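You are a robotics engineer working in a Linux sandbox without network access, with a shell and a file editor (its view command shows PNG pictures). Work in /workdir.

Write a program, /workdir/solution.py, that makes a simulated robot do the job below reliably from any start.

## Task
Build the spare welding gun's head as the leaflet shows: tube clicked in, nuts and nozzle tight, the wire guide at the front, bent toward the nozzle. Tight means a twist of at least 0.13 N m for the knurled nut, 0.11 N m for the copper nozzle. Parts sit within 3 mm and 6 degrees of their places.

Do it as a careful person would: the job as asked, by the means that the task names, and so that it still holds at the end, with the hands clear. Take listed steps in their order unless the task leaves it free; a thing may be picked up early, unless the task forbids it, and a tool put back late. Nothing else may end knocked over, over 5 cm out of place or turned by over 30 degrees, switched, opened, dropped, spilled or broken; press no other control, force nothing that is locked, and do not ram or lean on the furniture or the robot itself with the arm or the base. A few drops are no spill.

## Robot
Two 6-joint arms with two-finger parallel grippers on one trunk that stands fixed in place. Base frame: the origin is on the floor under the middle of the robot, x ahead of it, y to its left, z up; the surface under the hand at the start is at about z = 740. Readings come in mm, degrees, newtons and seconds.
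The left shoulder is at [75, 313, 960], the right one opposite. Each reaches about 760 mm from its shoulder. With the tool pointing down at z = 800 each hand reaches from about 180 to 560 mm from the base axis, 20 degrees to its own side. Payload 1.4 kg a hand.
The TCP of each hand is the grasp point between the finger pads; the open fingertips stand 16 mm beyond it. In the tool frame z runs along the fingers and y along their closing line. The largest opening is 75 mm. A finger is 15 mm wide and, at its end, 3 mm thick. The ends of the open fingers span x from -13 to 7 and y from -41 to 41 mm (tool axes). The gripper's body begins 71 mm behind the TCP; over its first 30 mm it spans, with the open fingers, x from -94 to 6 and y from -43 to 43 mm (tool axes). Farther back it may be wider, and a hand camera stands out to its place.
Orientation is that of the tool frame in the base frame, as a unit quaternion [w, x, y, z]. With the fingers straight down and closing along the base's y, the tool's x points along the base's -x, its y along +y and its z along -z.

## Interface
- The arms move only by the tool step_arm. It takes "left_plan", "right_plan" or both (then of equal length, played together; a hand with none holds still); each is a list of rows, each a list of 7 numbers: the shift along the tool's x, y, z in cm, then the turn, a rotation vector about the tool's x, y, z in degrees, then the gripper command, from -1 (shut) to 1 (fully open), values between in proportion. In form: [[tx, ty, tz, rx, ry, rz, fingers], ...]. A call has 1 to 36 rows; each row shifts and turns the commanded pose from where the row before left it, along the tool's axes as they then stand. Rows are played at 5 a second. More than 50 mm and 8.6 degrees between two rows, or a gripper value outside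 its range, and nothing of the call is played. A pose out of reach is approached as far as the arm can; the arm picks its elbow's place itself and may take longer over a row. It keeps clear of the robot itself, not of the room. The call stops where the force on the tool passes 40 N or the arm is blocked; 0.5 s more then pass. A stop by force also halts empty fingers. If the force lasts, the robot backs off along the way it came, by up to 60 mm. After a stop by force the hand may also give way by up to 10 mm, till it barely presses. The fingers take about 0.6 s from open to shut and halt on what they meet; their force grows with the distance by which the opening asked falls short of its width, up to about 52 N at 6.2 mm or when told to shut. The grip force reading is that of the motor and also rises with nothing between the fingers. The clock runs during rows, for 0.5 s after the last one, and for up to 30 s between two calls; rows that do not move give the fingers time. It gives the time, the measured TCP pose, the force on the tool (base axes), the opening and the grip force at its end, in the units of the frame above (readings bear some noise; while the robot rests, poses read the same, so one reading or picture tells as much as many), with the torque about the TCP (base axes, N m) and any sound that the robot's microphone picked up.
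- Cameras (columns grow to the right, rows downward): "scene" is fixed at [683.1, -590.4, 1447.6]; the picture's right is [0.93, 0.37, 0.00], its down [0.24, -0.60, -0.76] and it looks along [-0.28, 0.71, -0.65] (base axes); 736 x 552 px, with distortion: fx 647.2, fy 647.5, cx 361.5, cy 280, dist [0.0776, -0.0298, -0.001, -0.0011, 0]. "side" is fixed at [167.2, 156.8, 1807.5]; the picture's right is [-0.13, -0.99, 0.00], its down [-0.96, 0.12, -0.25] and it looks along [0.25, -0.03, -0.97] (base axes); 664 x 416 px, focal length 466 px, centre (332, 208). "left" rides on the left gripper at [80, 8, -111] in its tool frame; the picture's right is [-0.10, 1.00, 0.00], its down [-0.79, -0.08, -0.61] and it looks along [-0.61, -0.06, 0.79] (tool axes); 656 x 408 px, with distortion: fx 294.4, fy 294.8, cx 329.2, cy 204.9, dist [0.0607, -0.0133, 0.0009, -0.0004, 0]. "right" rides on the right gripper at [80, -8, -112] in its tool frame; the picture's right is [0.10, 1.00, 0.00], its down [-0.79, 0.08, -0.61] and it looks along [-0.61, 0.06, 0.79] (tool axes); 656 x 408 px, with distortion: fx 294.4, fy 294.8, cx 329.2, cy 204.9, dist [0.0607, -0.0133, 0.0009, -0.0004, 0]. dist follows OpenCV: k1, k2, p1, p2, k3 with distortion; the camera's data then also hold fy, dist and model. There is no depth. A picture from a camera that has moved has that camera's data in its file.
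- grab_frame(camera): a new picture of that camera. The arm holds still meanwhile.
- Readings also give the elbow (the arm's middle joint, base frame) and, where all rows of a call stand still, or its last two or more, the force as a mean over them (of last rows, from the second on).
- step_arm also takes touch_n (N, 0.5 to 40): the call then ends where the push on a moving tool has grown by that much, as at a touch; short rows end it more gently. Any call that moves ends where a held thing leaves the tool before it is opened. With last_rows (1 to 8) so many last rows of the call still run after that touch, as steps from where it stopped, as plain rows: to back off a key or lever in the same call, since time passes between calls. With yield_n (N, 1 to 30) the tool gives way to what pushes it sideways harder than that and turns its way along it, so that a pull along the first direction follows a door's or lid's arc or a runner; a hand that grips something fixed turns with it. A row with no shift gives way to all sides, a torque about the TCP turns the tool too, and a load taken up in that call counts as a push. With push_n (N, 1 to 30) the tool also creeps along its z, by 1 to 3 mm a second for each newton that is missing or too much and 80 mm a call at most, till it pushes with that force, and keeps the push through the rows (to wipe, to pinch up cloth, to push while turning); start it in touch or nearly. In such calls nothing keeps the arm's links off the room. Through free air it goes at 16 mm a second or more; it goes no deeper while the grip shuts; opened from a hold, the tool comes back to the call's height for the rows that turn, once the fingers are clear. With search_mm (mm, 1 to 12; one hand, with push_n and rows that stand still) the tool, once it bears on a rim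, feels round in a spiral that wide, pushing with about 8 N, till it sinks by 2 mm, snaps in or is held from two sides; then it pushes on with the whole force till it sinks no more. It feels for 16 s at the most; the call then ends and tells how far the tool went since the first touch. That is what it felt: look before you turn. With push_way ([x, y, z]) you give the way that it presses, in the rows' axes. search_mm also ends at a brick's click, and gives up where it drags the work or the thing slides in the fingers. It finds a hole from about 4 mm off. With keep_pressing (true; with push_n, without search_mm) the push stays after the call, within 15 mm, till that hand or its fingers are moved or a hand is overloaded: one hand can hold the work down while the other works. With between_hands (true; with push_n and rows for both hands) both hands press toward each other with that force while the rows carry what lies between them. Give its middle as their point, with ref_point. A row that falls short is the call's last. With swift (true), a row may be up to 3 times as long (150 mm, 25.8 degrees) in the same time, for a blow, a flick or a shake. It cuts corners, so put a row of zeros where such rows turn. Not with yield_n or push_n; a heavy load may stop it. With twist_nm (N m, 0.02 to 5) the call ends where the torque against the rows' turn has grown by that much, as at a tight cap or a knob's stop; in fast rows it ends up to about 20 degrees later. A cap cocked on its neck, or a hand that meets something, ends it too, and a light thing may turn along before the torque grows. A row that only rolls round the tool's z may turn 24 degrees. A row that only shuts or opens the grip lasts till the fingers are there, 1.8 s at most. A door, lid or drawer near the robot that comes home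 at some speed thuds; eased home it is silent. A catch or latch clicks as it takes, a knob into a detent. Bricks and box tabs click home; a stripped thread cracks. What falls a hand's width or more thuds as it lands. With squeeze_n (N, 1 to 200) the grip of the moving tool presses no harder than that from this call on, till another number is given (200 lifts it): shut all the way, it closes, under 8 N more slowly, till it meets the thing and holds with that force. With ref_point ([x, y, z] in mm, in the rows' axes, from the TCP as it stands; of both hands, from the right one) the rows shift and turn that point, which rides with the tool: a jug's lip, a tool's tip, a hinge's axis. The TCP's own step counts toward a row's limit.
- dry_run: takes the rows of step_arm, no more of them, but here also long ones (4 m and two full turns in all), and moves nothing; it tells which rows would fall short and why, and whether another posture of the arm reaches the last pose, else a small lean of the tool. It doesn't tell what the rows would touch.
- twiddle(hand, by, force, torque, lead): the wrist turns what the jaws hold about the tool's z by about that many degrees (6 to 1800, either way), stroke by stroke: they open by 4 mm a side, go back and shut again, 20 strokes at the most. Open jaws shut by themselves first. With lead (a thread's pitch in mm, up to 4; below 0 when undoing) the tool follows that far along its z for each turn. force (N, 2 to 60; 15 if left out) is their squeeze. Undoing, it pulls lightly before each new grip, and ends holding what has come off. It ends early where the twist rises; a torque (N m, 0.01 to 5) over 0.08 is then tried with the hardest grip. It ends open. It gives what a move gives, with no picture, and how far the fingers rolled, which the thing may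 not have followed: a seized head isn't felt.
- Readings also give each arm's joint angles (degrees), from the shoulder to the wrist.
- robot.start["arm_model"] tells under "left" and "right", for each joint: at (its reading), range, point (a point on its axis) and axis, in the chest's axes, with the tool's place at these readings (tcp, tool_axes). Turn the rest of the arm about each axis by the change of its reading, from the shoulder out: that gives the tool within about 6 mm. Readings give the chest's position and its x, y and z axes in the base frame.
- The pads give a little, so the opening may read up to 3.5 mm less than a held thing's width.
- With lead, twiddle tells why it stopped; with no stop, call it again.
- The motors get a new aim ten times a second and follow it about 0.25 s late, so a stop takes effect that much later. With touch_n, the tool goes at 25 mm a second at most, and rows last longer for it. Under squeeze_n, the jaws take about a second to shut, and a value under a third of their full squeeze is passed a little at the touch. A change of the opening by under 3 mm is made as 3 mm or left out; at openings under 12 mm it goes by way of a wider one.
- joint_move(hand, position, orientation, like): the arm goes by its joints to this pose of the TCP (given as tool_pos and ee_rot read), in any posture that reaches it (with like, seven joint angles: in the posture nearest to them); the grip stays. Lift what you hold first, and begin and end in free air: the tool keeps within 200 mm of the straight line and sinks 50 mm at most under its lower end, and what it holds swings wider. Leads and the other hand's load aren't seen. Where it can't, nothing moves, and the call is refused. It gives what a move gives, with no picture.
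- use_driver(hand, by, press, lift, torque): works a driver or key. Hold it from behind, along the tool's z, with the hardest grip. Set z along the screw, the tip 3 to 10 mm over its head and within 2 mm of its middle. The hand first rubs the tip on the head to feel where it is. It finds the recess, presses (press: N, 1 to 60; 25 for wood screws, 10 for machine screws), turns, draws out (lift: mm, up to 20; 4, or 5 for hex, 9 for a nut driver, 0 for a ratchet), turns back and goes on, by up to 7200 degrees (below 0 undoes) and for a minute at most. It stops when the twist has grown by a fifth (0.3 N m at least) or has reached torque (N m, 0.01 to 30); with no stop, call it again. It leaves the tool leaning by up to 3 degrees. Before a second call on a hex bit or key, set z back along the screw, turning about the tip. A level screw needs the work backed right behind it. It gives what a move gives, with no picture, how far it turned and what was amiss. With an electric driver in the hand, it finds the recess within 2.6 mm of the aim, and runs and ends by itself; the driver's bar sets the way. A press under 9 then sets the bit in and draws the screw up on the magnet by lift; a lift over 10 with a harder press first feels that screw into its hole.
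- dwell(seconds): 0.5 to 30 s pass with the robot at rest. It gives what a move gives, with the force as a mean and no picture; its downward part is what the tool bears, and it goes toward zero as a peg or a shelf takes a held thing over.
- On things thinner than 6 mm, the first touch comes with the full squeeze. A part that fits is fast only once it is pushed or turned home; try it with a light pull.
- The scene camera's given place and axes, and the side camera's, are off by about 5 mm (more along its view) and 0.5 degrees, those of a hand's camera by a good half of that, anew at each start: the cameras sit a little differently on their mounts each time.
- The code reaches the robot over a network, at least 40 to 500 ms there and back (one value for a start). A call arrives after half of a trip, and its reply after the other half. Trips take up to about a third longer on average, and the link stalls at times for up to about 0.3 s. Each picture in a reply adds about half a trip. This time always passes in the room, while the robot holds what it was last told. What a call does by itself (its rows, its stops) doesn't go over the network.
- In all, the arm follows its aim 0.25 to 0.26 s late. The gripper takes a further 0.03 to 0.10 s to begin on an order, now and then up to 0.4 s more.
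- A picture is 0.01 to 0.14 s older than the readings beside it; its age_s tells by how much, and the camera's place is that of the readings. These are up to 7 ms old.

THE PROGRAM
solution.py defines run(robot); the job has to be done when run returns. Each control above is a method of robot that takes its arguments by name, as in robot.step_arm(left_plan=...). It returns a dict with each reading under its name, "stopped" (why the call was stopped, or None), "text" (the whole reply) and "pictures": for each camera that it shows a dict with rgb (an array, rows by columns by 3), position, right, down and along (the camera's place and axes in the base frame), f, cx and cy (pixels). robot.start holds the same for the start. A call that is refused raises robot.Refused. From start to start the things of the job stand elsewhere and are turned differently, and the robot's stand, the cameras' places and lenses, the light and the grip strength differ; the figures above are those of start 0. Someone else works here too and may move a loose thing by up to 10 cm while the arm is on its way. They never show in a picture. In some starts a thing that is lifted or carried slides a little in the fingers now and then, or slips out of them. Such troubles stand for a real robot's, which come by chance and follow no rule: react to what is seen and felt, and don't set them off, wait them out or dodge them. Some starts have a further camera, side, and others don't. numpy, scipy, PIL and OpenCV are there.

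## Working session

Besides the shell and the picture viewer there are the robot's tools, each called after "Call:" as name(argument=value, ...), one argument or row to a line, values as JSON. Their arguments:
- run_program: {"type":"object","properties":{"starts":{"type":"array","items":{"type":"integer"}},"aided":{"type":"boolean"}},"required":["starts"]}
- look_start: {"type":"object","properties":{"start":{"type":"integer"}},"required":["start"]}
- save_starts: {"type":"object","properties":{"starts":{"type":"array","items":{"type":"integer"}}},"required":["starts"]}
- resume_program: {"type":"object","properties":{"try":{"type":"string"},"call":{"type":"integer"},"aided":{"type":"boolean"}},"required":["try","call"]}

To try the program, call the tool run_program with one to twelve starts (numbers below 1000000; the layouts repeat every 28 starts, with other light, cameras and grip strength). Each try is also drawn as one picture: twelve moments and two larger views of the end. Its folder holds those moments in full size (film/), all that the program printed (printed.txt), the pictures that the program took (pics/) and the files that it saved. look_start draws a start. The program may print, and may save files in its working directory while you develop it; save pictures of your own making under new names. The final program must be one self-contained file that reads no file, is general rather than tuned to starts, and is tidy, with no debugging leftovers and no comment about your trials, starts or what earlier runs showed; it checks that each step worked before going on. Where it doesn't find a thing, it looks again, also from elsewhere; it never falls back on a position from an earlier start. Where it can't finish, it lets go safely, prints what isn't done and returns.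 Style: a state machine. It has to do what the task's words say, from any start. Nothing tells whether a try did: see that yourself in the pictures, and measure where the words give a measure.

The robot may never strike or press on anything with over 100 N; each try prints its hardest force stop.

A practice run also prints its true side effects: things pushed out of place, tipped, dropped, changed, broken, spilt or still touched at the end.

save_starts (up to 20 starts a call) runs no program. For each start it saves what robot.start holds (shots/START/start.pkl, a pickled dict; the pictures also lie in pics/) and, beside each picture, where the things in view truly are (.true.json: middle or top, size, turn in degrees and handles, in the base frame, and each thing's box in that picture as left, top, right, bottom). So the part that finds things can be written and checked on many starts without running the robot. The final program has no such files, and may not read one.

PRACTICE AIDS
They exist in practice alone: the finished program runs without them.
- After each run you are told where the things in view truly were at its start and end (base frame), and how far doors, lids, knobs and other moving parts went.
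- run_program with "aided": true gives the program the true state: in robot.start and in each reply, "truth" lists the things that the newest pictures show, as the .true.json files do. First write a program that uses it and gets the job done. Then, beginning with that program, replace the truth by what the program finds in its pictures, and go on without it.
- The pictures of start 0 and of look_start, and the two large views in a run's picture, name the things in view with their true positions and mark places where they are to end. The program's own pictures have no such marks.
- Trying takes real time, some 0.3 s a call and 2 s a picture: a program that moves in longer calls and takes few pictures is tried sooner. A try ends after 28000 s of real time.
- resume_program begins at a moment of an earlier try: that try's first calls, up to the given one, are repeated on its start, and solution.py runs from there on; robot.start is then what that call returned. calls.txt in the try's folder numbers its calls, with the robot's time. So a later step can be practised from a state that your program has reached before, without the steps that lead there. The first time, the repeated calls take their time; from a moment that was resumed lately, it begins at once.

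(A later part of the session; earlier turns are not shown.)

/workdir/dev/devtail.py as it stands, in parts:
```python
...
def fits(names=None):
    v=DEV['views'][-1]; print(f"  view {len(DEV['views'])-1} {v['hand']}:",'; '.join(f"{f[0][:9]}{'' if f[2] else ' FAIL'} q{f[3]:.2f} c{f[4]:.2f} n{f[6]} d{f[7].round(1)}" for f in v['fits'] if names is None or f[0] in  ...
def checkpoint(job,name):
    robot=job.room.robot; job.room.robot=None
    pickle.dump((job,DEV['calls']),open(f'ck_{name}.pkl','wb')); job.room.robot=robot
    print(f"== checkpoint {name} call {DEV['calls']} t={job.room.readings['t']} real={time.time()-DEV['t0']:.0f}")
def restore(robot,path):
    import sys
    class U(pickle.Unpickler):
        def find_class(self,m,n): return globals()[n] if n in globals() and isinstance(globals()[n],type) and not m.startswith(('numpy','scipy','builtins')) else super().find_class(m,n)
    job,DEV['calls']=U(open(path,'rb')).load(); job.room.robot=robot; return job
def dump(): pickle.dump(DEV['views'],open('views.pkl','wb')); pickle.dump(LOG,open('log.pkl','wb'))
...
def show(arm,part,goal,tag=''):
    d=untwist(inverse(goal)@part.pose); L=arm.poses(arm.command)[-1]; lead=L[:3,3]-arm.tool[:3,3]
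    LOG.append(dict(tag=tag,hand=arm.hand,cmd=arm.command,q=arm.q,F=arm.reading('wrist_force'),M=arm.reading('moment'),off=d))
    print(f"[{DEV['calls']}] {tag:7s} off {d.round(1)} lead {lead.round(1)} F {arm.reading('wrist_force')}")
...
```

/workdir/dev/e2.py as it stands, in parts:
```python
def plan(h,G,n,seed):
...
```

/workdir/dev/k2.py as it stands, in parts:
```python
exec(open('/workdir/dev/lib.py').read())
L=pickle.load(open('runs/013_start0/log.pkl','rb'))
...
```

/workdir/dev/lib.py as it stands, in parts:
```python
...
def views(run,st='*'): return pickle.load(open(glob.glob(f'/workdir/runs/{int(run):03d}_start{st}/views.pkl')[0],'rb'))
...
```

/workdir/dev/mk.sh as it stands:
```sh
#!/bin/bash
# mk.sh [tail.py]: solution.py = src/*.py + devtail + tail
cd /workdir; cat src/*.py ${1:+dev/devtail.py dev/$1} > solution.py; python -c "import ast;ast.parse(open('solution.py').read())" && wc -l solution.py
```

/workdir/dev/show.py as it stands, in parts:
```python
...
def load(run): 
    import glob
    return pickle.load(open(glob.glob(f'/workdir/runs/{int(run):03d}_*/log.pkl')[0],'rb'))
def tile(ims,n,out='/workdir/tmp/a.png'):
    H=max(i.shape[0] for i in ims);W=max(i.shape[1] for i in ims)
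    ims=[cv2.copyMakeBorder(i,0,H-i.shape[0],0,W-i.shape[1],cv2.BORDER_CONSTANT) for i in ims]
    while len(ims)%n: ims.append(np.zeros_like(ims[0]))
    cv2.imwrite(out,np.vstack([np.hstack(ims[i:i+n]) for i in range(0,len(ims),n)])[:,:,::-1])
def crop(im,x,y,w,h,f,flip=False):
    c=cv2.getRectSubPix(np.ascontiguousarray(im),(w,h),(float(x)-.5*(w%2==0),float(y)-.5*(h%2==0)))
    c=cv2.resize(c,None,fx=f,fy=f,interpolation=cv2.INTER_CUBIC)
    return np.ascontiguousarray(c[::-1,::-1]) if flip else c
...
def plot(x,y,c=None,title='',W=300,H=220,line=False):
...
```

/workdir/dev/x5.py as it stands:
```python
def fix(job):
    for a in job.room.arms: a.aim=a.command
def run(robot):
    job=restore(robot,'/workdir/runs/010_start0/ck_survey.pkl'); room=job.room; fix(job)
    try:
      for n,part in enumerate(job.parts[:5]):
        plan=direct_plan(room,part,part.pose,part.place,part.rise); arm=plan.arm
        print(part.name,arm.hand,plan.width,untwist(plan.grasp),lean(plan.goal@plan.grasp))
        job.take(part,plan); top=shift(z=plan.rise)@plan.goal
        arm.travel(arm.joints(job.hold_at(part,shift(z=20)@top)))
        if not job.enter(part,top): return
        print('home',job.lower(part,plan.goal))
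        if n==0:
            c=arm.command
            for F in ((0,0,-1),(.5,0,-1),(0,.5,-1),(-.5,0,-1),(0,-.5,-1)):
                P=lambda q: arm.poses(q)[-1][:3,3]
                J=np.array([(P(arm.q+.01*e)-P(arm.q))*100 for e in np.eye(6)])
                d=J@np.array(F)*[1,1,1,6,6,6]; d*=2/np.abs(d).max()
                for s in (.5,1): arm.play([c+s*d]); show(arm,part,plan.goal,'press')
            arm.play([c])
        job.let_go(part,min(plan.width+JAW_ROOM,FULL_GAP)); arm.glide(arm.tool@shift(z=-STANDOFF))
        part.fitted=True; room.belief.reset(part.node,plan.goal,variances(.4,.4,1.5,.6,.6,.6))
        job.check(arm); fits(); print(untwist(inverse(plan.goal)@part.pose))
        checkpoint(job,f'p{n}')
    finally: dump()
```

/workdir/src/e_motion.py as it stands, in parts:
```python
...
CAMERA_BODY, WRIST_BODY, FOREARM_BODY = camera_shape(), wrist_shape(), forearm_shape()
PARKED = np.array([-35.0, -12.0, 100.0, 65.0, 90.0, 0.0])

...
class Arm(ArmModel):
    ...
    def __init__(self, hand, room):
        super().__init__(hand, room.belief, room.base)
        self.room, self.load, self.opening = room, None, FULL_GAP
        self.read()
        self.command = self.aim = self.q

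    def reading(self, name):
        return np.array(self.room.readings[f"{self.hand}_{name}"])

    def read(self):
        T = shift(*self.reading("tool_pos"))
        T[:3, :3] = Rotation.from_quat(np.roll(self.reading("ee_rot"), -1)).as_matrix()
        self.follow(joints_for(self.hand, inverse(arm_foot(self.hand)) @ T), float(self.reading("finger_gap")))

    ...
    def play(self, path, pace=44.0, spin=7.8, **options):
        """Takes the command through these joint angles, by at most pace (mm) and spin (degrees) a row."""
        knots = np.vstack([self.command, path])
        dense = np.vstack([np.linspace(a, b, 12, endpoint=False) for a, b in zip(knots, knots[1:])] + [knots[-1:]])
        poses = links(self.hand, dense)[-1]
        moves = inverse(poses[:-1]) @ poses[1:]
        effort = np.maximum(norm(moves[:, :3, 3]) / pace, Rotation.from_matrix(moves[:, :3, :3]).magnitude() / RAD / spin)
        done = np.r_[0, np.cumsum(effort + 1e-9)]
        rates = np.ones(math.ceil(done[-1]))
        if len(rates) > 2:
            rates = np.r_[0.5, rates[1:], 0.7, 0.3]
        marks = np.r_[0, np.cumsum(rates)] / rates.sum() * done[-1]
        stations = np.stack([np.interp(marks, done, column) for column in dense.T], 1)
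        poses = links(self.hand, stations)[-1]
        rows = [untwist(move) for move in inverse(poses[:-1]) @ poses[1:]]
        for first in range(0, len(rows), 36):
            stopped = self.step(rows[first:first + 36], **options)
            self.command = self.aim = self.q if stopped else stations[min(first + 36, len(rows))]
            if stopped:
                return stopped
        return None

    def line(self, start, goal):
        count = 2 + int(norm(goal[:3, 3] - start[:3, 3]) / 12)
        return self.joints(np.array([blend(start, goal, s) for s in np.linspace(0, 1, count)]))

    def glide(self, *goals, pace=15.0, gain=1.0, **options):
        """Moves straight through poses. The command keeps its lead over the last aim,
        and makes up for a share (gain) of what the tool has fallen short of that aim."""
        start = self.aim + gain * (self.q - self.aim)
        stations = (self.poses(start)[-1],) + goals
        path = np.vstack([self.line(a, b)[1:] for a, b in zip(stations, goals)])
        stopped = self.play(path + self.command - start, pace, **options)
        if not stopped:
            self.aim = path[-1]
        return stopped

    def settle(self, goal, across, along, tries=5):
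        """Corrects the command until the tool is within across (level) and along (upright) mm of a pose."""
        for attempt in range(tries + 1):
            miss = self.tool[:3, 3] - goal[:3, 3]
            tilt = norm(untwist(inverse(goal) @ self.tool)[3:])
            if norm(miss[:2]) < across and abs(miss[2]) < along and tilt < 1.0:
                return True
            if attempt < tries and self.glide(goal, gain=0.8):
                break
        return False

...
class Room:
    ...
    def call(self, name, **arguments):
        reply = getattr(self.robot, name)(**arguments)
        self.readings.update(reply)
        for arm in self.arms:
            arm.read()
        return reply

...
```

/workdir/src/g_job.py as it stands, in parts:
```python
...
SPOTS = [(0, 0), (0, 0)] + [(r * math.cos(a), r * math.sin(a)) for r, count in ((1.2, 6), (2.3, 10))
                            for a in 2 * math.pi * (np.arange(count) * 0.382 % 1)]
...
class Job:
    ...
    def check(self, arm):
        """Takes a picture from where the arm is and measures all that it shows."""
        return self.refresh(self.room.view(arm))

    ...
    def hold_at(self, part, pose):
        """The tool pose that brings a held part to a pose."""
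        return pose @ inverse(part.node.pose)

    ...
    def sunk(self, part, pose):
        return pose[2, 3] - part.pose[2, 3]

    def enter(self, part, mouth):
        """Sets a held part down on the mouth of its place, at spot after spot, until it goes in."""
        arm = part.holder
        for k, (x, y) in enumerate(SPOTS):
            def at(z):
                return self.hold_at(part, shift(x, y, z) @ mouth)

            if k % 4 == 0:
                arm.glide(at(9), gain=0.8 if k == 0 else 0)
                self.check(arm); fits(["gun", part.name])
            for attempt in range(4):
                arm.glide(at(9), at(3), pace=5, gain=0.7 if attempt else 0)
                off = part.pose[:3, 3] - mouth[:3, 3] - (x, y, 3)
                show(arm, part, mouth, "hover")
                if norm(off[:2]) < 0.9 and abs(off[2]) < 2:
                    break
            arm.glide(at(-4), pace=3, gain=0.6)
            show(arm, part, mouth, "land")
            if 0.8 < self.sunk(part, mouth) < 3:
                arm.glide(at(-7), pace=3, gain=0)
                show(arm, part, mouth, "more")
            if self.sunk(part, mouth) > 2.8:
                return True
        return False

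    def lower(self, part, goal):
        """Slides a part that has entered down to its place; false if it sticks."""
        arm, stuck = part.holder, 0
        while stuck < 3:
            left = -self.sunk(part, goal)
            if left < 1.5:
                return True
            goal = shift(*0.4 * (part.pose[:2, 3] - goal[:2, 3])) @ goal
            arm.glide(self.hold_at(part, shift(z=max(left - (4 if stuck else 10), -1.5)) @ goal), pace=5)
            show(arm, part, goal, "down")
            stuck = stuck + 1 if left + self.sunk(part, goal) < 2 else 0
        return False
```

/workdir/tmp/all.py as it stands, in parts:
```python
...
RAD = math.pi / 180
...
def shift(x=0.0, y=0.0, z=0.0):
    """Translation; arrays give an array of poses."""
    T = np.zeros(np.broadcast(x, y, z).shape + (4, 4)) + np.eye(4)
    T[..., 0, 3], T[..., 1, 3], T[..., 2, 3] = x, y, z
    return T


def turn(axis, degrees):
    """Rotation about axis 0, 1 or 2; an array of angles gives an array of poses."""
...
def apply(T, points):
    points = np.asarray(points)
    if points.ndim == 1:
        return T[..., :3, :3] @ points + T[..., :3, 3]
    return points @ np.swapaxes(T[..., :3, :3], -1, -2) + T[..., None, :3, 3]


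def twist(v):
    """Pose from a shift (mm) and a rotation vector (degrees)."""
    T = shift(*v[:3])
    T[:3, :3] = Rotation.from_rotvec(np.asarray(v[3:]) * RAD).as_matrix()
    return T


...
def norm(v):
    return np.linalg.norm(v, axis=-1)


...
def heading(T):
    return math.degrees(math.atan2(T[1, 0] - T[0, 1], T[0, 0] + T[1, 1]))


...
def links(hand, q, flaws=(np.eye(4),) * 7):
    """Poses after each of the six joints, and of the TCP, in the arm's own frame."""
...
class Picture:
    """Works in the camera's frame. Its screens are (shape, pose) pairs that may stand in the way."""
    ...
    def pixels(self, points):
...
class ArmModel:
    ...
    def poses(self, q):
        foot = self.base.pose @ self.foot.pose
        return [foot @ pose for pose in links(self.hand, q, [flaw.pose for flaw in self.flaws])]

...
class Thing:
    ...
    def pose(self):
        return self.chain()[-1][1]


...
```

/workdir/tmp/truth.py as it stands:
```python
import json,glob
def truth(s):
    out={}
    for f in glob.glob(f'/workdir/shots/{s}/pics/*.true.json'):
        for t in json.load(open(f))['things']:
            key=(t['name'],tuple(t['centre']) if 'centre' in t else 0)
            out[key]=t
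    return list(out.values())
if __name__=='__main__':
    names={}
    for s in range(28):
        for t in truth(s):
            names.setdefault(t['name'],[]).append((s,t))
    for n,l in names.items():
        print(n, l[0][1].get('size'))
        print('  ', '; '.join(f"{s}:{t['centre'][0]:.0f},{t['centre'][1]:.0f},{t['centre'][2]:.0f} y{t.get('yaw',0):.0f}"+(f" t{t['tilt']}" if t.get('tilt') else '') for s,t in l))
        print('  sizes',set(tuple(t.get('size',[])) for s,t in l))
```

Call:
resume_program(
  try="010_start0",
  call=27,
)

```text
start 0: the program ran to its end; ended at 196 s after 107 calls; force stops 0; side effects: gh focus is still touched; picture: runs/014_start0/film.png
truly, at the start (base frame, mm): collimator lens middle [354.0, 302.0, 746.0], turned 110.0 degrees; focus lens middle [538.0, 261.0, 746.0], turned 149.0 degrees; seal frame middle [503.0, 400.0, 744.0], turned 180.0 degrees; cover glass middle [614.0, 359.0, 746.0], turned 39.0 degrees; front plate middle [368.0, 173.0, 752.0], turned -41.0 degrees; guide arm middle [563.0, 161.0, 746.0], turned 60.0 degrees; wire guide middle [561.0, -182.0, 800.0], turned -90.0 degrees; knurled nut middle [448.0, 187.0, 750.0], turned -75.0 degrees; knurled nut middle [378.0, 87.0, 750.0], turned 177.0 degrees; scale tube middle [483.0, -182.0, 783.0], turned -90.0 degrees; copper nozzle middle [397.0, -244.0, 749.0], turned 171.0 degrees; blue work t-shirt middle [496.0, -558.0, 777.0], its own corners (two of the hem, then the upper outer ends) [[398.0, -598.0, 742.0], [491.0, -525.0, 743.0], [405.0, -445.0, 741.0], [448.0, -615.0, 741.0]], the middle of its top edge [603.0, -456.0, 742.0], 14% lying open
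truly, at the end (base frame, mm): collimator lens middle [499.0, 67.0, 885.0], turned 90.0 degrees; focus lens middle [498.0, 68.0, 897.0], turned 90.0 degrees; seal frame middle [503.0, 400.0, 744.0], turned 180.0 degrees; cover glass middle [614.0, 359.0, 746.0], turned 39.0 degrees; front plate middle [368.0, 173.0, 752.0], turned -41.0 degrees; guide arm middle [563.0, 161.0, 746.0], turned 60.0 degrees; wire guide middle [561.0, -182.0, 800.0], turned -90.0 degrees; knurled nut middle [448.0, 187.0, 750.0], turned -75.0 degrees; knurled nut middle [378.0, 87.0, 750.0], turned 177.0 degrees; scale tube middle [483.0, -182.0, 783.0], turned -90.0 degrees; copper nozzle middle [397.0, -244.0, 749.0], turned 171.0 degrees; gun leaflet middle [785.0, 16.0, 873.0], turned -83.0 degrees; blue work t-shirt middle [496.0, -558.0, 777.0], its own corners (two of the hem, then the upper outer ends) [[398.0, -598.0, 742.0], [491.0, -525.0, 743.0], [405.0, -445.0, 741.0], [448.0, -615.0, 741.0]], the middle of its top edge [603.0, -456.0, 742.0], 14% lying open
4 -0.1  0. ] lead [ 2.1 -0.4 -7. ] F [ 1.6 -0.7  4.3]
[106] hover   off [-0.9  0.6  2.8 -0.2  0.1  0.1] lead [ 1.4  0.8 -0.7] F [ 0.6 -0.8  0.3]
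[107] hover   off [-2.   1.1  2.8 -0.3  0.2  0. ] lead [ 1.8  0.8 -0.5] F [ 0.1 -0.6  0.6]
[108] land    off [-1.5  1.1  2.3  0.4 -0.2  0.1] lead [ 1.6  1.3 -6.8] F [ 1.5 -0.8  4.3]
[109] hover   off [ 0.4 -0.1  3.1  0.5 -0.2 -0.1] lead [ 1.7 -1.4 -0.6] F [ 4.3 -0.8  2.8]
[110] hover   off [-0.9 -3.2  2.5 -0.2 -0.  -0. ] lead [ 2.9  0.1 -0.1] F [ 1.2 -0.7  1.5]
[111] hover   off [-0.4 -2.3  2.9 -0.  -0.   0. ] lead [ 3.2 -0.1 -0.2] F [1.9 0.4 1.8]
[112] land    off [-0.1 -2.2  2.7  0.4 -0.2  0.2] lead [ 3.2 -0.  -6.8] F [ 5.3 -0.4  4.8]
[113] hover   off [ 1.3  1.4  3.4  0.  -0.1  0.2] lead [ 3.   0.3 -0.5] F [ 0.5  0.3 -0.8]
[114] land    off [ 1.4  1.7  2.4  0.4 -0.2  0.4] lead [ 3.1  0.4 -6.8] F [ 0.4 -0.2  2.2]
  view 7 left: gun q0.77 c0.56 n81 d[-0.3  0.4  0.2]; focus len q0.84 c0.83 n120 d[ 0.  0. -0.]
[117] hover   off [-1.3 -0.7  2.4 -0.2  0.   0.1] lead [2.  0.4 0.2] F [ 3.1 -0.9  2.7]
[118] hover   off [-1.5 -0.6  2.5 -0.2  0.   0.1] lead [1.5 0.5 0.5] F [ 1.8 -0.4  1.5]
[119] land    off [-1.2 -0.9  2.   0.4 -0.3  0. ] lead [ 0.8  1.  -5.7] F [ 2.7 -0.6  2.6]
[120] hover   off [ 1.4 -1.7  4.5  0.2 -0.1 -0.4] lead [ 2.4  0.8 -1.1] F [ 0.9 -0.1  0.1]
[121] land    off [ 1.8 -1.7  2.2  0.2 -0.1 -0.1] lead [ 2.4  1.2 -6.8] F [-0.1  1.5  3.2]
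[122] hover   off [ 0.3  2.1  2.8  0.1 -0.1 -0.1] lead [ 1.4  0.8 -0.3] F [ 5.2 -1.3  2.8]
[123] land    off [ 0.3  2.   2.3  0.2 -0.2 -0.1] lead [ 0.8  1.  -6.7] F [ 3.2 -0.6  4.2]
[124] hover   off [ 0.1 -0.4  2.8  0.4 -0.2 -0.1] lead [ 0.6 -0.8 -0.1] F [ 3.2 -0.7  2.2]
[125] hover   off [ 0.1 -1.9  2.7  0.2 -0.2 -0.2] lead [-0.2 -0.4  0.1] F [ 2.8 -0.7  2.2]
[126] hover   off [-2.1 -4.   2.7 -0.4  0.2  0.2] lead [1.1 1.5 0.3] F [ 3.2 -1.   0.5]
[127] hover   off [-1.7 -2.4  3.  -0.1  0.1  0.2] lead [1.4 1.3 0.1] F [ 0.1 -0.4  0.2]
[128] land    off [-1.2 -2.   2.3  0.1 -0.1  0.1] lead [ 1.3  1.2 -6.1] F [ 4.2 -0.8  5.4]
  view 8 left: gun q0.74 c0.47 n84 d[ 0.3 -0.4  0. ]; focus len q0.86 c0.85 n121 d[ 0.  0. -0.]
[131] hover   off [ 1.6  1.4  2.5 -0.1 -0.1  0.2] lead [1.8 0.5 0.7] F [-2.4  1.6 -0.7]
[132] land    off [ 1.7  1.5  2.4  0.5 -0.3  0.3] lead [ 2.2  0.3 -5.9] F [1.9 0.5 3.4]
[133] hover   off [-1.8  0.7  4.4  0.1  0.3 -0. ] lead [ 1.2  0.9 -1. ] F [ 0.3 -0.1  0.1]
[134] land    off [-1.4  0.8  2.2  0.4 -0.  -0. ] lead [ 0.6  1.  -6.6] F [ 1.8 -1.3  4.1]
```

```bash
cd /workdir; head -50 runs/014_start0/printed.txt
```

```text
collimator lens left 40 [ -9.73   0.    18.86   0.   150.     0.  ] 150.0
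  view 1 left: gun q0.83 c0.70 n156 d[ 3.  -0.2  0.7]; collimato q0.84 c0.88 n121 d[ 0.3 -0.3 -0.1]
[41] hover   off [-1.1  2.1  4.6  0.1  0.1  0.3] lead [ 2.4  0.  -0.7] F [ 0.9  0.  -0.7]
[42] hover   off [-0.6  1.   1.  -0.1  0.3  0.2] lead [ 2.6 -0.4  1.7] F [2.8 0.1 1.9]
[43] hover   off [ 0.2 -0.6 -0.1 -0.4  0.  -0.1] lead [2.3 0.3 4.2] F [2.4 0.  0.2]
[44] hover   off [ 0.3 -0.8  0.8 -0.2  0.  -0.2] lead [2.  0.8 5.5] F [ 3.3 -1.4  0.2]
[45] land    off [ 0.3  0.6 -0.1  0.2 -0.2 -0. ] lead [1.9 0.  0.7] F [1.1 0.3 0.2]
[46] hover   off [ 0.1  0.8  5.1  0.3 -0.3 -0. ] lead [ 2.1 -0.2  2.6] F [ 1.6 -0.1 -0.1]
[47] hover   off [-0.  -0.4  2.   0.1 -0.1  0. ] lead [2.2 0.4 4.2] F [ 2.5 -0.8 -0.8]
[48] land    off [ 0.4 -0.1 -4.   0.2 -0.1 -0.1] lead [1.9 0.5 3.7] F [ 2.2 -0.7 -0.2]
[49] down    off [ 0.2 -0.2 56.8  0.1 -0.1  0. ] lead [ 1.7  0.8 -1. ] F [-4.7  3.  -0.9]
[50] down    off [ 0.1  0.3 56.3  0.2 -0.2 -0. ] lead [  1.7   0.6 -10.4] F [4.5 0.1 8.3]
[51] down    off [-0.4  0.4 56.   0.6 -0.3  0.1] lead [  2.1   0.3 -14.1] F [-4.3  2.3  4.8]
[52] down    off [ 0.3 -0.2 56.   0.5 -0.3  0.1] lead [  1.9   0.6 -18.1] F [-2.7  2.3  3.9]
home False
[53] press   off [ 0.7 -0.1 55.4  0.3 -0.3  0.1] lead [ -2.3  -4.6 -29. ] F [0.1 3.3 8.3]
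[54] press   off [ 0.3 -0.5 54.2 -0.1  0.   0. ] lead [ -5.9 -10.  -39.1] F [-5.5  2.3 10.5]
[55] press   off [ 1.4 -0.5 55.2 -0.  -0.3  0.1] lead [  4.4  -4.6 -27.5] F [-4.5  4.5  7. ]
[56] press   off [ 2.  -0.5 54.4  0.  -0.3 -0.1] lead [  7.1 -10.2 -36.7] F [-3.6  5.7 10.3]
[57] press   off [ 0.3  0.5 55.1  0.1 -0.1  0. ] lead [ -2.1   3.3 -26.8] F [-1.   2.7  8. ]
[58] press   off [-2.   1.2 54.5  0.   0.1  0.2] lead [ -4.1   5.8 -35.6] F [-6.7  2.9  9.8]
[59] press   off [-0.1  0.3 55.4 -0.  -0.1  0.1] lead [ -5.   -3.3 -26.4] F [1.5 0.4 9. ]
[60] press   off [-2.1  1.  54.7 -0.1  0.1  0.4] lead [-10.6  -7.5 -34.4] F [-0.2  0.7  9.3]
[61] press   off [ 0.8 -0.4 55.8 -0.1 -0.4  0. ] lead [ -0.4  -6.5 -25.1] F [0.5 1.5 7.1]
[62] press   off [ 0.9 -0.7 55.4 -0.1 -0.3 -0. ] lead [ -2.5 -13.6 -31.7] F [0.6 2.5 8.5]
  view 2 left: gun q0.65 c0.36 n131 d[-1.1  0.5  0.1]; collimato FAIL q0.35 c0.11 n100 d[0. 0. 0.]; knurled n q0.86 c0.49 n41 d[-0.3 -0.1  0.4]; scale tub FAIL q0.59 c0.24 n79 d[0. 0. 0.]; copper no q0.59 c0.82 n53 d[0.3 2.  1.6]; wire guid q0.81 c0.90 n38 d[ 0.2 -0.8 -0.1]
[0. 0. 0. 0. 0. 0.]
== checkpoint p0 call 66 t=94.4 real=70
focus lens left 40 [ -9.73   0.    18.86   0.   150.     0.  ] 150.0
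  view 4 left: gun q0.74 c0.44 n84 d[ 1.2 -0.5  0.4]; focus len q0.87 c0.84 n121 d[ 1.4 -0.4  0.1]
[78] hover   off [-0.4  1.2  3.2 -0.3 -0.   0.1] lead [ 3.8 -0.5  1.4] F [ 7.8 -3.1  1. ]
[79] hover   off [ 0.8 -0.1  2.5 -0.3 -0.   0. ] lead [ 2.9 -0.1  1.9] F [-0.6  0.7  0.9]
[80] land    off [ 0.7 -0.1  2.5  0.5 -0.4  0.2] lead [ 2.7  0.1 -4.7] F [2.9 0.2 2.6]
[81] hover   off [ 0.8 -0.8  4.2  0.4 -0.3  0.1] lead [2.5 0.8 0.6] F [-1.8  0.9 -0.6]
[82] hover   off [ 0.7  0.6  4.6  0.4 -0.1 -0.2] lead [ 2.1  0.  -0.7] F [-0.1  0.9 -1.1]
[83] hover   off [ 0.6 -0.2  2.6 -0.   0.  -0.1] lead [1.6 0.3 0.2] F [-6.7  2.1 -2.1]
[84] land    off [0.6 0.2 2.3 0.3 0.  0. ] lead [ 1.3  0.2 -6.3] F [1.2 0.  2.9]
[85] hover   off [ 1.4 -0.1  3.1 -0.   0.  -0.1] lead [ 1.7  0.3 -0.1] F [ 3.7 -1.3  0.4]
[86] land    off [ 1.2  0.4  2.2  0.2 -0.1 -0. ] lead [ 1.8 -0.1 -6.2] F [ 1.3 -0.3  3.8]
[87] hover   off [-0.2  0.3  3.5 -0.   0.   0.1] lead [ 1.1  0.8 -0.6] F [0.2 0.3 0.3]
[88] land    off [-0.1  0.7  2.5  0.1 -0.   0.1] lead [ 0.6  0.8 -6.9] F [ 3.  -1.4  4.7]
  view 5 left: gun q0.75 c0.53 n81 d[-0.  0.  0.]; focus len q0.85 c0.84 n120 d[ 0.1 -0.  -0. ]
[91] hover   off [ 1.  -1.4  3.1 -0.3 -0.1 -0.1] lead [ 0.5  0.7 -0.4] F [ 8.3 -1.7  2.2]
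[92] land    off [-0.4 -1.   2.1  0.1 -0.2 -0. ] lead [ 1.4  0.5 -6.5] F [ 1.  -0.8  3.5]
[93] hover   off [ 1.4  0.8  3.4 -0.1 -0.1 -0.1] lead [ 0.2  0.8 -0.8] F [-5.2  1.6 -1.3]
[94] land    off [-0.2  1.9  2.3  0.1 -0.2  0.1] lead [ 1.5 -0.2 -6.8] F [ 4.  -1.7  5.6]
[95] hover   off [-1.3 -0.4  2.5 -0.2  0.  -0. ] lead [ 0.6  0.8 -0.2] F [-0.1  0.7 -0.9]
[96] land    off [-1.3 -0.3  2.2  0.6 -0.3  0. ] lead [ 0.7  1.  -6.5] F [ 2.3 -1.5  4.6]
[97] hover   off [ 0.  -0.3  4.9  0.5 -0.4 -0. ] lead [ 1.7  0.6 -2.2] F [0.5 0.3 1.5]
[98] hover   off [ 0.3 -0.3  3.   0.1  0.3 -0.1] lead [ 1.9  0.3 -1.6] F [ 2.7 -0.3  1.1]
```

```bash
cd /workdir; cat > dev/k3.py <<'E'
exec(open('/workdir/dev/lib.py').read())
ims=[]
for run,st,idx in ((14,0,(1,2,4)),(10,0,(1,2,3,7,8,9)),(10,14,(2,8,9))):
  V=views(run,st)
  for i in idx:
    v=V[i]; p=Picture(v['data']); g=[f for f in v['fits'] if f[0]=='gun']
    if not g: continue
    M=g[0][1]; c=p.pixels(apply(M,np.array([[-26,0,140.],[26,0,140],[-26,0,150]])))
    w=int(max(norm(c[0]-c[1])*.75,30)); m=(c[0]+c[1])/2
    im=crop(p.rgb,m[0],m[1],2*w,int(1.3*w),400/(2*w),True); im=np.clip(255*(im/200.)**.7,0,255).astype(np.uint8); cv2.putText(im,f'{run} {st} {i}',(2,14),0,.5,(0,255,255),1); ims.append(im)
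tile(ims,4)
E
python dev/k3.py
```

```text
(no output)
```

View /workdir/tmp/a.png

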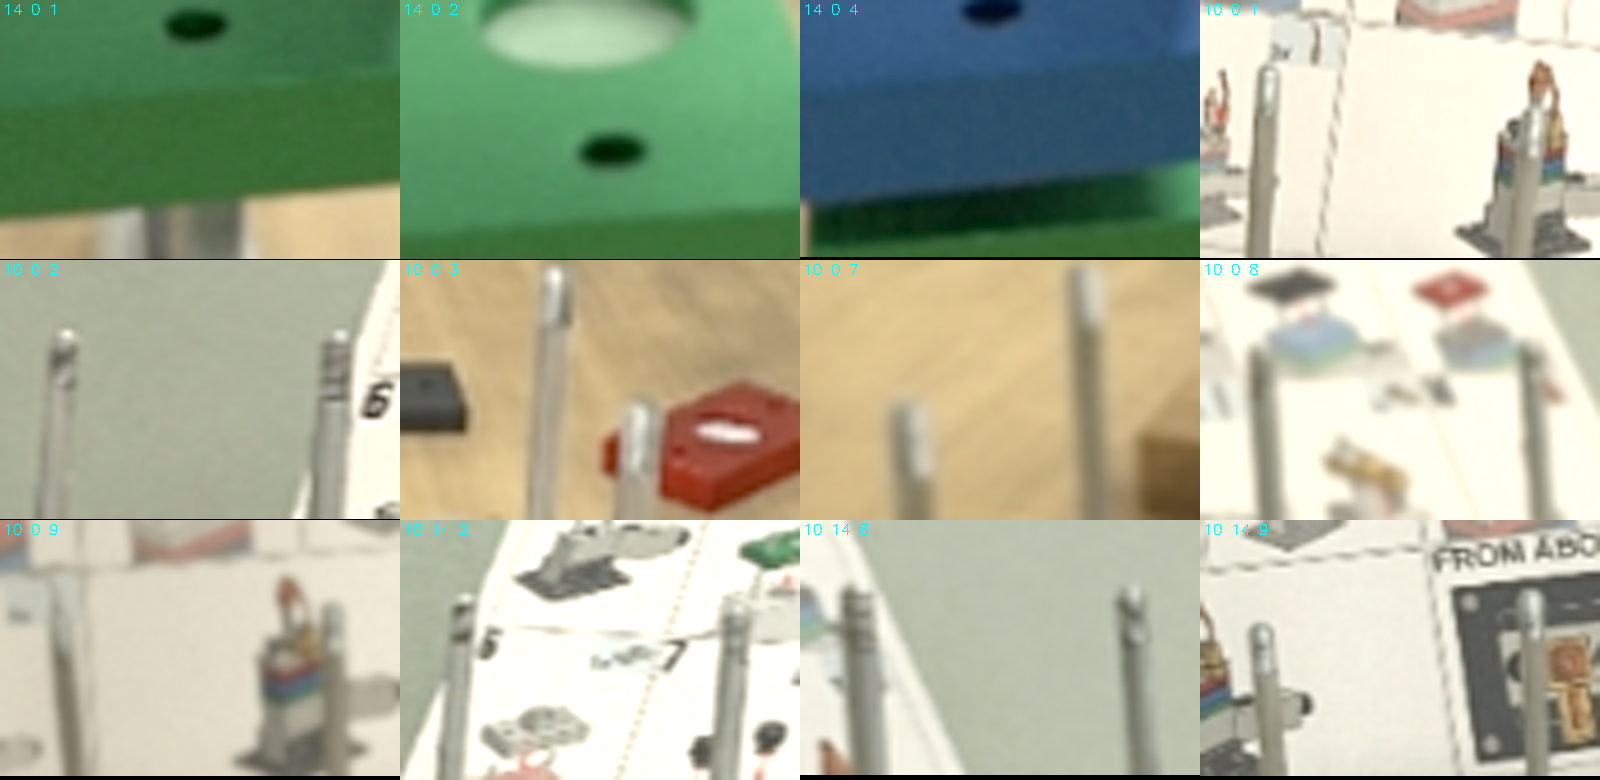

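```bash
cd /workdir; cat > dev/k4.py <<'E'
exec(open('/workdir/dev/lib.py').read())
L=[l for l in pickle.load(open('runs/014_start0/log.pkl','rb')) if l['tag']=='play' and (48<=l['call']<=63 or l['call']>78)]
X=[];Y=[]
for l in L:
    q=l['q']; T=links('left',q)[-1]; J=[]
    for e in np.eye(6):
        U=links('left',q+.01*e)[-1]; J.append(np.r_[(U[:3,3]-T[:3,3])/1000/(.01*RAD),Rotation.from_matrix(U[:3,:3]@T[:3,:3].T).as_rotvec()/(.01*RAD)])
    tau=np.array(J)@np.r_[l['F'],l['M']]; X.append(l['cmd']-q); Y.append(tau)
    if l['call']<=63: print(l['call'],X[-1],tau)
X=np.array(X);Y=np.array(Y)
for j in range(6): print(j,np.polyfit(X[:,j],Y[:,j],1),np.polyfit(X[:16,j],Y[:16,j],1))
tile([plot(X[:,j],Y[:,j],title=str(j)) for j in range(6)],3)
E
python dev/k4.py
```

```text
48 [ 0.15 -0.2  -0.44  0.18 -0.09  0.1 ] [-0.21  0.   -0.49 -0.5   0.09 -0.08]
49 [ 0.12  0.15  0.01 -0.43 -0.09  0.04] [-0.2   0.72  1.64  1.31  0.13  0.16]
50 [ 0.16  0.65  1.28 -1.93  0.01  0.1 ] [-1.   -4.   -3.35 -1.18  0.09 -0.22]
51 [ 0.23  1.51  0.56 -1.38  0.02  0.09] [ 0.06 -1.95 -0.15  0.94 -0.07  0.09]
52 [ 0.21  2.29  0.05 -1.06  0.05 -0.08] [-0.31 -1.64 -0.29  0.62 -0.08  0.06]
53 [ 0.21  3.08  0.91 -0.76  0.61 -0.05] [-1.38 -3.8  -2.12 -0.06  0.08 -0.06]
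54 [ 0.21  3.6   2.16 -0.94  1.04 -0.  ] [ 0.29 -4.65 -1.62  0.88 -0.63  0.2 ]
55 [ 0.64  2.76  1.34 -1.88 -0.24 -0.13] [-0.86 -2.89 -0.5   1.14  0.11  0.14]
56 [ 1.06  3.67  1.82 -1.96 -0.72 -0.02] [-1.66 -4.42 -1.52  0.94  0.15  0.19]
57 [ 0.01  2.64  1.29 -2.73  1.05 -0.23] [-0.86 -3.61 -1.81  0.16 -0.1  -0.  ]
58 [-0.03  3.42  1.86 -3.99  1.88 -0.49] [ 0.33 -4.2  -1.04  1.27 -0.59  0.23]
59 [ 0.    2.3   1.65 -1.32  1.11 -0.01] [-0.47 -4.23 -2.88 -0.6  -0.27 -0.06]
60 [-0.11  2.93  2.16 -0.67  1.97 -0.02] [-0.21 -4.3  -2.57 -0.24 -0.38  0.01]
61 [ 0.42  2.28  1.47 -0.95  0.39  0.16] [-0.68 -3.28 -2.01 -0.23  0.04 -0.11]
62 [0.52 2.89 1.78 0.15 0.39 0.37] [-1.23 -3.85 -2.27 -0.14  0.1   0.02]
63 [ 0.31  1.87  0.78 -1.74  0.32 -0.01] [-0.   -1.66 -0.15  0.77 -0.07  0.09]
0 [-1.11 -0.02] [-1.23 -0.21]
1 [-1.09 -0.6 ] [-1.09 -0.54]
2 [-1.13 -0.27] [-1.07 -0.07]
3 [-0.02 -0.16] [-0.24 -0.  ]
4 [-0.25  0.06] [-0.27  0.04]
5 [-0.17 -0.01] [-0.3   0.04]
```

```bash
cd /workdir; cat > dev/k4.py <<'E'
exec(open('/workdir/dev/lib.py').read())
L=[l for l in pickle.load(open('runs/014_start0/log.pkl','rb')) if l['tag']=='play' and (41<=l['call']<=63 or l['call']>78)]
A=[];Y=[]
for l in L:
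    q=l['q']; T=links('left',q)[-1]; J=[]
    for e in np.eye(6):
        U=links('left',q+.01*e)[-1]; J.append(np.r_[(U[:3,3]-T[:3,3])/1000/(.01*RAD),Rotation.from_matrix(U[:3,:3]@T[:3,:3].T).as_rotvec()/(.01*RAD)])
    Ji=np.linalg.inv(np.array(J)); A.append(np.c_[-Ji*(l['cmd']-(q+l['j'])/2),Ji]); Y.append(np.r_[l['F'],l['M']])
A=np.array(A);Y=np.array(Y)
k=np.linalg.lstsq(A[:,:3].reshape(-1,12),Y[:,:3].ravel(),rcond=1e-4)[0]; print(k,(A@k-Y).std(0),Y.std(0))
for K in ([1.4,1.4,1.4,.175,.175,.175],[1.4,1.4,1.4,.7,.175,.175]):
  P=A[:,:,:6]@np.array(K); print((P-Y).std(0))
P=A[:,:,:6]@np.array([1.4,1.4,1.4,.175,.175,.175])
for l,p,y in list(zip(L,P,Y))[:23]: print(l['call'],p,y)
E
python dev/k4.py
```

```text
[ 1.43  0.6   0.35  0.24  0.49 -0.13 15.37 14.46 14.69 14.97  3.59 -7.73] [2.87 0.96 2.1  0.32 0.59 0.28] [3.04 1.46 3.28 0.08 0.04 0.04]
[5.75 1.86 1.89 0.71 1.53 0.6 ]
[6.47 1.85 2.81 0.92 1.92 0.79]
41 [ 5.85 -1.33  2.57  0.68  1.47 -0.54] [ 0.9   0.   -0.7   0.06 -0.02  0.05]
42 [ 6.36 -1.65  1.9   0.73  1.54 -0.54] [ 2.8   0.1   1.9   0.04 -0.01  0.03]
43 [ 7.72 -2.03  1.51  0.79  1.85 -0.69] [ 2.4   0.    0.2  -0.06  0.02  0.03]
44 [ 7.9  -2.09  1.3   0.8   1.88 -0.73] [ 3.3  -1.4   0.2   0.04  0.03 -0.01]
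45 [11.81 -3.16  4.05  1.34  2.92 -1.14] [ 1.1   0.3   0.2   0.04  0.   -0.03]
46 [ 6.67 -1.56  1.77  0.68  1.61 -0.63] [ 1.6  -0.1  -0.1   0.03  0.    0.  ]
47 [-2.89  1.42 -2.37 -0.5  -0.77  0.3 ] [ 2.5  -0.8  -0.8   0.03  0.02 -0.02]
48 [-5.51  2.21 -3.04 -0.78 -1.4   0.53] [ 2.2  -0.7  -0.2   0.03  0.02  0.01]
49 [ 0.03  0.41  0.62  0.03  0.08 -0.05] [-4.7   3.   -0.9   0.   -0.03 -0.04]
50 [10.82 -2.42  7.37  1.43  2.93 -1.2 ] [ 4.5   0.1   8.3   0.18  0.14 -0.08]
51 [-3.33  2.31  4.04 -0.15 -0.47  0.12] [-4.3   2.3   4.8   0.15 -0.01 -0.09]
52 [-12.27   4.99   2.39  -1.07  -2.59   0.95] [-2.7   2.3   3.9  -0.02  0.03 -0.08]
53 [-7.91  3.69  6.76 -0.52 -1.48  0.52] [ 0.1   3.3   8.3  -0.01  0.09 -0.1 ]
54 [ 0.87  1.03 12.32  0.52  0.7  -0.33] [-5.5   2.3  10.5  -0.11  0.03 -0.04]
55 [-1.88  3.11  8.67  0.12  0.01 -0.05] [-4.5   4.5   7.    0.13  0.05 -0.08]
56 [-1.01  4.33 11.82  0.22  0.24 -0.16] [-3.6   5.7  10.3   0.08  0.13 -0.02]
57 [-1.68  1.33  8.95  0.34  0.33 -0.2 ] [-1.    2.7   8.   -0.03  0.11 -0.1 ]
58 [ 0.02  0.96 12.77  0.64  1.05 -0.48] [-6.7   2.9   9.8  -0.08  0.06 -0.09]
59 [ 3.95 -0.61  9.66  0.78  1.41 -0.61] [ 1.5   0.4   9.    0.    0.14 -0.05]
60 [ 4.65 -1.16 11.92  0.84  1.61 -0.68] [-0.2   0.7   9.3  -0.03  0.12 -0.05]
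61 [ 2.02  1.08  8.45  0.44  0.8  -0.38] [ 0.5   1.5   7.1   0.14  0.04 -0.1 ]
62 [ 1.14  1.64  9.68  0.3   0.46 -0.26] [ 0.6   2.5   8.5   0.12  0.14 -0.01]
63 [-2.56  2.18  5.57 -0.02 -0.2   0.02] [-3.6   2.    4.    0.09 -0.03 -0.05]
```

```bash
cd /workdir; python - <<'E'
s=open('src/e_motion.py').read()
s=s.replace('''PARKED = np''','''STIFFNESS = np.array([80, 80, 80, 10, 10, 10]) * 1000 * RAD ** 2
PARKED = np''')
s=s.replace('''        self.command = self.aim = self.q

    def reading''','''        self.command = self.aim = self.q
        self.push = 0.0

    def reading''')
s=s.replace('''            if stopped:
                return stopped
        return None
''','''            self.push = 0.0
            if stopped:
                return stopped
        return None
''')
a=s.index('    def glide('); b=s.index('    def settle(')
s=s[:a]+'''    def give(self, q):
        """How far the soft joints yield (degrees) for each newton with which the tool presses down."""
        heights = self.poses(q[..., None, :] + 0.01 * np.eye(7, 6))[-1][..., 2, 3]
        return (heights[..., 6:] - heights[..., :6]) / 0.01 / STIFFNESS

    def glide(self, *goals, pace=15.0, gain=1.0, push=0.0, **options):
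        """Moves straight through poses, ending with a downward push (N). The command keeps its lead
        over the last aim, and makes up for a share (gain) of what the tool has fallen short of that aim."""
        start = self.aim + gain * (self.q - self.aim)
        stations = (self.poses(start)[-1],) + goals
        path = np.vstack([self.line(a, b)[1:] for a, b in zip(stations, goals)])
        lead = self.command - start - self.push * self.give(start)
        pushes = np.linspace(self.push, push, len(path) + 1)[1:, None]
        stopped = self.play(path + lead + pushes * self.give(path), pace, **options)
        if not stopped:
            self.aim, self.push = path[-1], push
        return stopped

'''+s[b:]
s=s.replace('''        self.command = self.aim = self.q
        self.room.call("joint_move"''','''        self.command = self.aim = self.q
        self.push = 0.0
        self.room.call("joint_move"''')
open('src/e_motion.py','w').write(s)
s=open('src/g_job.py').read()
a=s.index('    def enter(')
s=s[:a]+'''    def enter(self, part, mouth):
        """Sets a held part down on the mouth of its place, at spot after spot, until it goes in."""
        arm = part.holder
        for k, (x, y) in enumerate(SPOTS):
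            def at(z):
                return self.hold_at(part, shift(x, y, z) @ mouth)

            if k % 4 == 0:
                arm.glide(at(9), gain=0.8 if k == 0 else 0)
                self.check(arm); fits(["gun", part.name])
            for attempt in range(4):
                arm.glide(at(10), at(4), pace=6, gain=0.6 if attempt else 0)
                off = part.pose[:3, 3] - mouth[:3, 3] - (x, y, 4)
                show(arm, part, mouth, "hover")
                if norm(off[:2]) < 1.3 and abs(off[2]) < 2.5:
                    break
            arm.glide(at(-5), pace=2, gain=0.5)
            show(arm, part, mouth, "land")
            if 0.8 < self.sunk(part, mouth) < 3:
                arm.glide(at(-8), pace=2, gain=0)
                show(arm, part, mouth, "more")
            if self.sunk(part, mouth) > 2.8:
                return True
        return False

    def lower(self, part, goal):
        """Slides a part that has entered down to its place, easing it off ledges; false if it sticks."""
        arm, spots, gain = part.holder, iter(SPOTS), 0.0
        centre, aside = part.pose[:2, 3] - goal[:2, 3], np.zeros(2)

        def at(z):
            return self.hold_at(part, shift(*centre + aside, z) @ goal)

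        while True:
            aim = max(-self.sunk(part, goal) - 10, -4)
            arm.glide(at(aim), pace=4, gain=gain)
            show(arm, part, goal, "down")
            left = -self.sunk(part, goal)
            centre += 0.3 * (part.pose[:2, 3] - goal[:2, 3] - centre)
            gain = 0.5
            if left < 1.8:
                return True
            if left - aim > 4:
                spot = next(spots, None)
                if spot is None:
                    return False
                aside = 0.7 * np.array(spot)
                arm.glide(at(left + 5), pace=8, gain=0)
                gain = 0.0
'''
open('src/g_job.py','w').write(s)
s=open('dev/x5.py').read()
a=s.index('        if n==0:'); b=s.index('        job.let_go')
s=s[:a]+'''        if n==0:
            for f in (5,10,20,0): arm.glide(job.hold_at(part,plan.goal),gain=0,push=f); show(arm,part,plan.goal,'press')
'''+s[b:]
s=s.replace("a.aim=a.command","a.aim=a.command; a.push=0").replace("print('home',job.lower(part,plan.goal))","if not job.lower(part,plan.goal): return")
open('dev/x5.py','w').write(s)
E
dev/mk.sh x5.py
```

```text
1478 solution.py
```

Call:
resume_program(
  try="010_start0",
  call=27,
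)

```text
start 0: the program ran to its end; ended at 123 s after 55 calls; force stops 0; side effects: gh collimator is still touched; picture: runs/015_start0/film.png
truly, at the start (base frame, mm): collimator lens middle [354.0, 302.0, 746.0], turned 110.0 degrees; focus lens middle [538.0, 261.0, 746.0], turned 149.0 degrees; seal frame middle [503.0, 400.0, 744.0], turned 180.0 degrees; cover glass middle [614.0, 359.0, 746.0], turned 39.0 degrees; front plate middle [368.0, 173.0, 752.0], turned -41.0 degrees; guide arm middle [563.0, 161.0, 746.0], turned 60.0 degrees; wire guide middle [561.0, -182.0, 800.0], turned -90.0 degrees; knurled nut middle [448.0, 187.0, 750.0], turned -75.0 degrees; knurled nut middle [378.0, 87.0, 750.0], turned 177.0 degrees; scale tube middle [483.0, -182.0, 783.0], turned -90.0 degrees; copper nozzle middle [397.0, -244.0, 749.0], turned 171.0 degrees; blue work t-shirt middle [496.0, -558.0, 777.0], its own corners (two of the hem, then the upper outer ends) [[398.0, -598.0, 742.0], [491.0, -525.0, 743.0], [405.0, -445.0, 741.0], [448.0, -615.0, 741.0]], the middle of its top edge [603.0, -456.0, 742.0], 14% lying open
truly, at the end (base frame, mm): collimator lens middle [498.0, 67.0, 885.0], turned 90.0 degrees; focus lens middle [538.0, 261.0, 746.0], turned 149.0 degrees; seal frame middle [503.0, 400.0, 744.0], turned 180.0 degrees; cover glass middle [614.0, 359.0, 746.0], turned 39.0 degrees; front plate middle [368.0, 173.0, 752.0], turned -41.0 degrees; guide arm middle [563.0, 161.0, 746.0], turned 60.0 degrees; wire guide middle [561.0, -182.0, 800.0], turned -90.0 degrees; knurled nut middle [448.0, 187.0, 750.0], turned -75.0 degrees; knurled nut middle [378.0, 87.0, 750.0], turned 177.0 degrees; scale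 tube middle [483.0, -182.0, 783.0], turned -90.0 degrees; copper nozzle middle [397.0, -244.0, 749.0], turned 171.0 degrees; gun leaflet middle [785.0, 16.0, 873.0], turned -83.0 degrees; blue work t-shirt middle [496.0, -558.0, 777.0], its own corners (two of the hem, then the upper outer ends) [[398.0, -598.0, 742.0], [491.0, -525.0, 743.0], [405.0, -445.0, 741.0], [448.0, -615.0, 741.0]], the middle of its top edge [603.0, -456.0, 742.0], 14% lying open
collimator lens left 40 [ -9.73   0.    18.86   0.   150.     0.  ] 150.0
  view 1 left: gun q0.84 c0.73 n157 d[ 2.6 -0.6  0.3]; collimato q0.85 c0.88 n122 d[ 0.2 -0.3 -0.1]
[43] hover   off [-0.6  1.5  3.7 -0.   0.1  0.1] lead [ 2.7 -0.2 -0.7] F [ 1.6 -0.1  0.4]
[44] hover   off [ 0.3 -0.1  1.6 -0.2  0.2 -0. ] lead [2.2 0.4 1.5] F [ 4.3 -0.8 -0.2]
[45] land    off [ 0.   0.1 -5.5 -0.2  0.2 -0. ] lead [2.3 0.2 0.9] F [ 1.7 -0.3 -0.3]
[46] down    off [ 0.4  0.3 56.8 -0.2 -0.1  0. ] lead [ 2.1  0.1 -5.9] F [ 4.7 -0.7  5.2]
[48] down    off [ 0.6  0.4 57.2  0.3 -0.2  0.1] lead [ 2.   0.3 -8. ] F [0.4 0.3 3.4]
[50] down    off [ 0.4  0.3 57.1 -0.  -0.1 -0. ] lead [ 2.2  0.3 -5.8] F [ 3.8 -0.2  3.2]
[52] down    off [ 0.5  0.4 57.4 -0.  -0.1 -0. ] lead [ 3.1  0.2 -6.3] F [2.7 0.3 3.8]
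[54] down    off [ 0.3  0.6 57.2  0.  -0.2  0. ] lead [ 1.9  0.7 -6.8] F [ 1.2 -0.5  3.3]
[56] down    off [ 0.9  0.3 57.5  0.  -0.2  0. ] lead [ 1.9 -0.3 -7.3] F [3.3 0.4 4.5]
[58] down    off [ 0.5  0.3 57.3 -0.2  0.1  0. ] lead [ 2.8  1.1 -5.5] F [ 3.5 -0.3  5. ]
[60] down    off [ 0.7  0.3 56.9 -0.1 -0.1  0.1] lead [ 1.3  0.3 -8.4] F [ 4.3 -1.4  5. ]
[62] down    off [ 0.7 -0.2 57.2  0.  -0.1  0.1] lead [ 2.9  0.5 -5.9] F [1.8 0.4 3.6]
[64] down    off [ 0.9  0.2 57.1  0.   0.   0.1] lead [ 3.7  0.4 -6.7] F [-0.1  0.8  3.3]
[66] down    off [ 0.2  0.6 57.1  0.1 -0.1 -0. ] lead [ 1.7  1.1 -6.6] F [ 1.9 -0.8  3.9]
[68] down    off [ 1.  -0.3 57.4  0.1 -0.1 -0. ] lead [ 2.1 -0.6 -7. ] F [3.7 0.1 4.3]
[70] down    off [ 1.2  0.3 57.2 -0.4  0.1  0.1] lead [ 2.7  1.4 -6.4] F [ 3.5 -0.2  5. ]
[72] down    off [ 0.   0.5 57.   0.1 -0.1  0. ] lead [ 1.6 -0.1 -8.7] F [4.2 0.4 6.5]
[74] down    off [ 1.  -0.2 57.1 -0.2  0.1  0. ] lead [ 3.2 -0.  -5.9] F [3.6 0.5 5.2]
[76] down    off [ 0.6  0.5 57.  -0.2  0.1  0.2] lead [ 2.   1.6 -6.7] F [ 2.1 -0.7  5.1]
[78] down    off [ 0.8  0.1 57.   0.2 -0.   0.2] lead [ 1.5 -0.8 -8.4] F [ 4.3 -0.3  4.2]
[80] down    off [ 0.8 -0.5 57.  -0.5  0.1  0.1] lead [ 3.7  1.5 -7.9] F [5.1 0.1 6.7]
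[82] down    off [ 0.3  0.4 57.   0.1  0.   0.1] lead [ 1.3  0.7 -7.8] F [ 2.7 -0.6  5.8]
```

```bash
cd /workdir; cat > dev/x6.py <<'E'
def run(robot):
    job=restore(robot,'/workdir/runs/012_start0/ck_held.pkl'); room=job.room
    for a in job.room.arms: a.aim=a.command; a.push=0
    part=job.parts[0]; arm=part.holder; goal=part.place@turn(2,180*(abs(heading(part.pose))>90)); top=shift(z=66)@goal
    try:
        job.enter(part,top); checkpoint(job,'in')
        c=part.pose[:2,3]-goal[:2,3]
        def at(z,r=(0,0,0),d=(0,0)): return job.hold_at(part,shift(*c+d,z)@top@twist([0,0,0,*r]))
        for r in [(0,0,0),(0,0,1),(0,0,-1),(0,0,2),(0,0,-2),(1.5,0,0),(-1.5,0,0),(0,1.5,0),(0,-1.5,0),(0,0,0),(0,0,1),(0,0,-1)]:
            arm.glide(at(-4,r),pace=8,gain=0); show(arm,part,top,'up')
            arm.glide(at(-16,r),pace=3,gain=0); show(arm,part,top,str(r))
    finally: dump()
E
dev/mk.sh x6.py
```

```text
1471 solution.py
```

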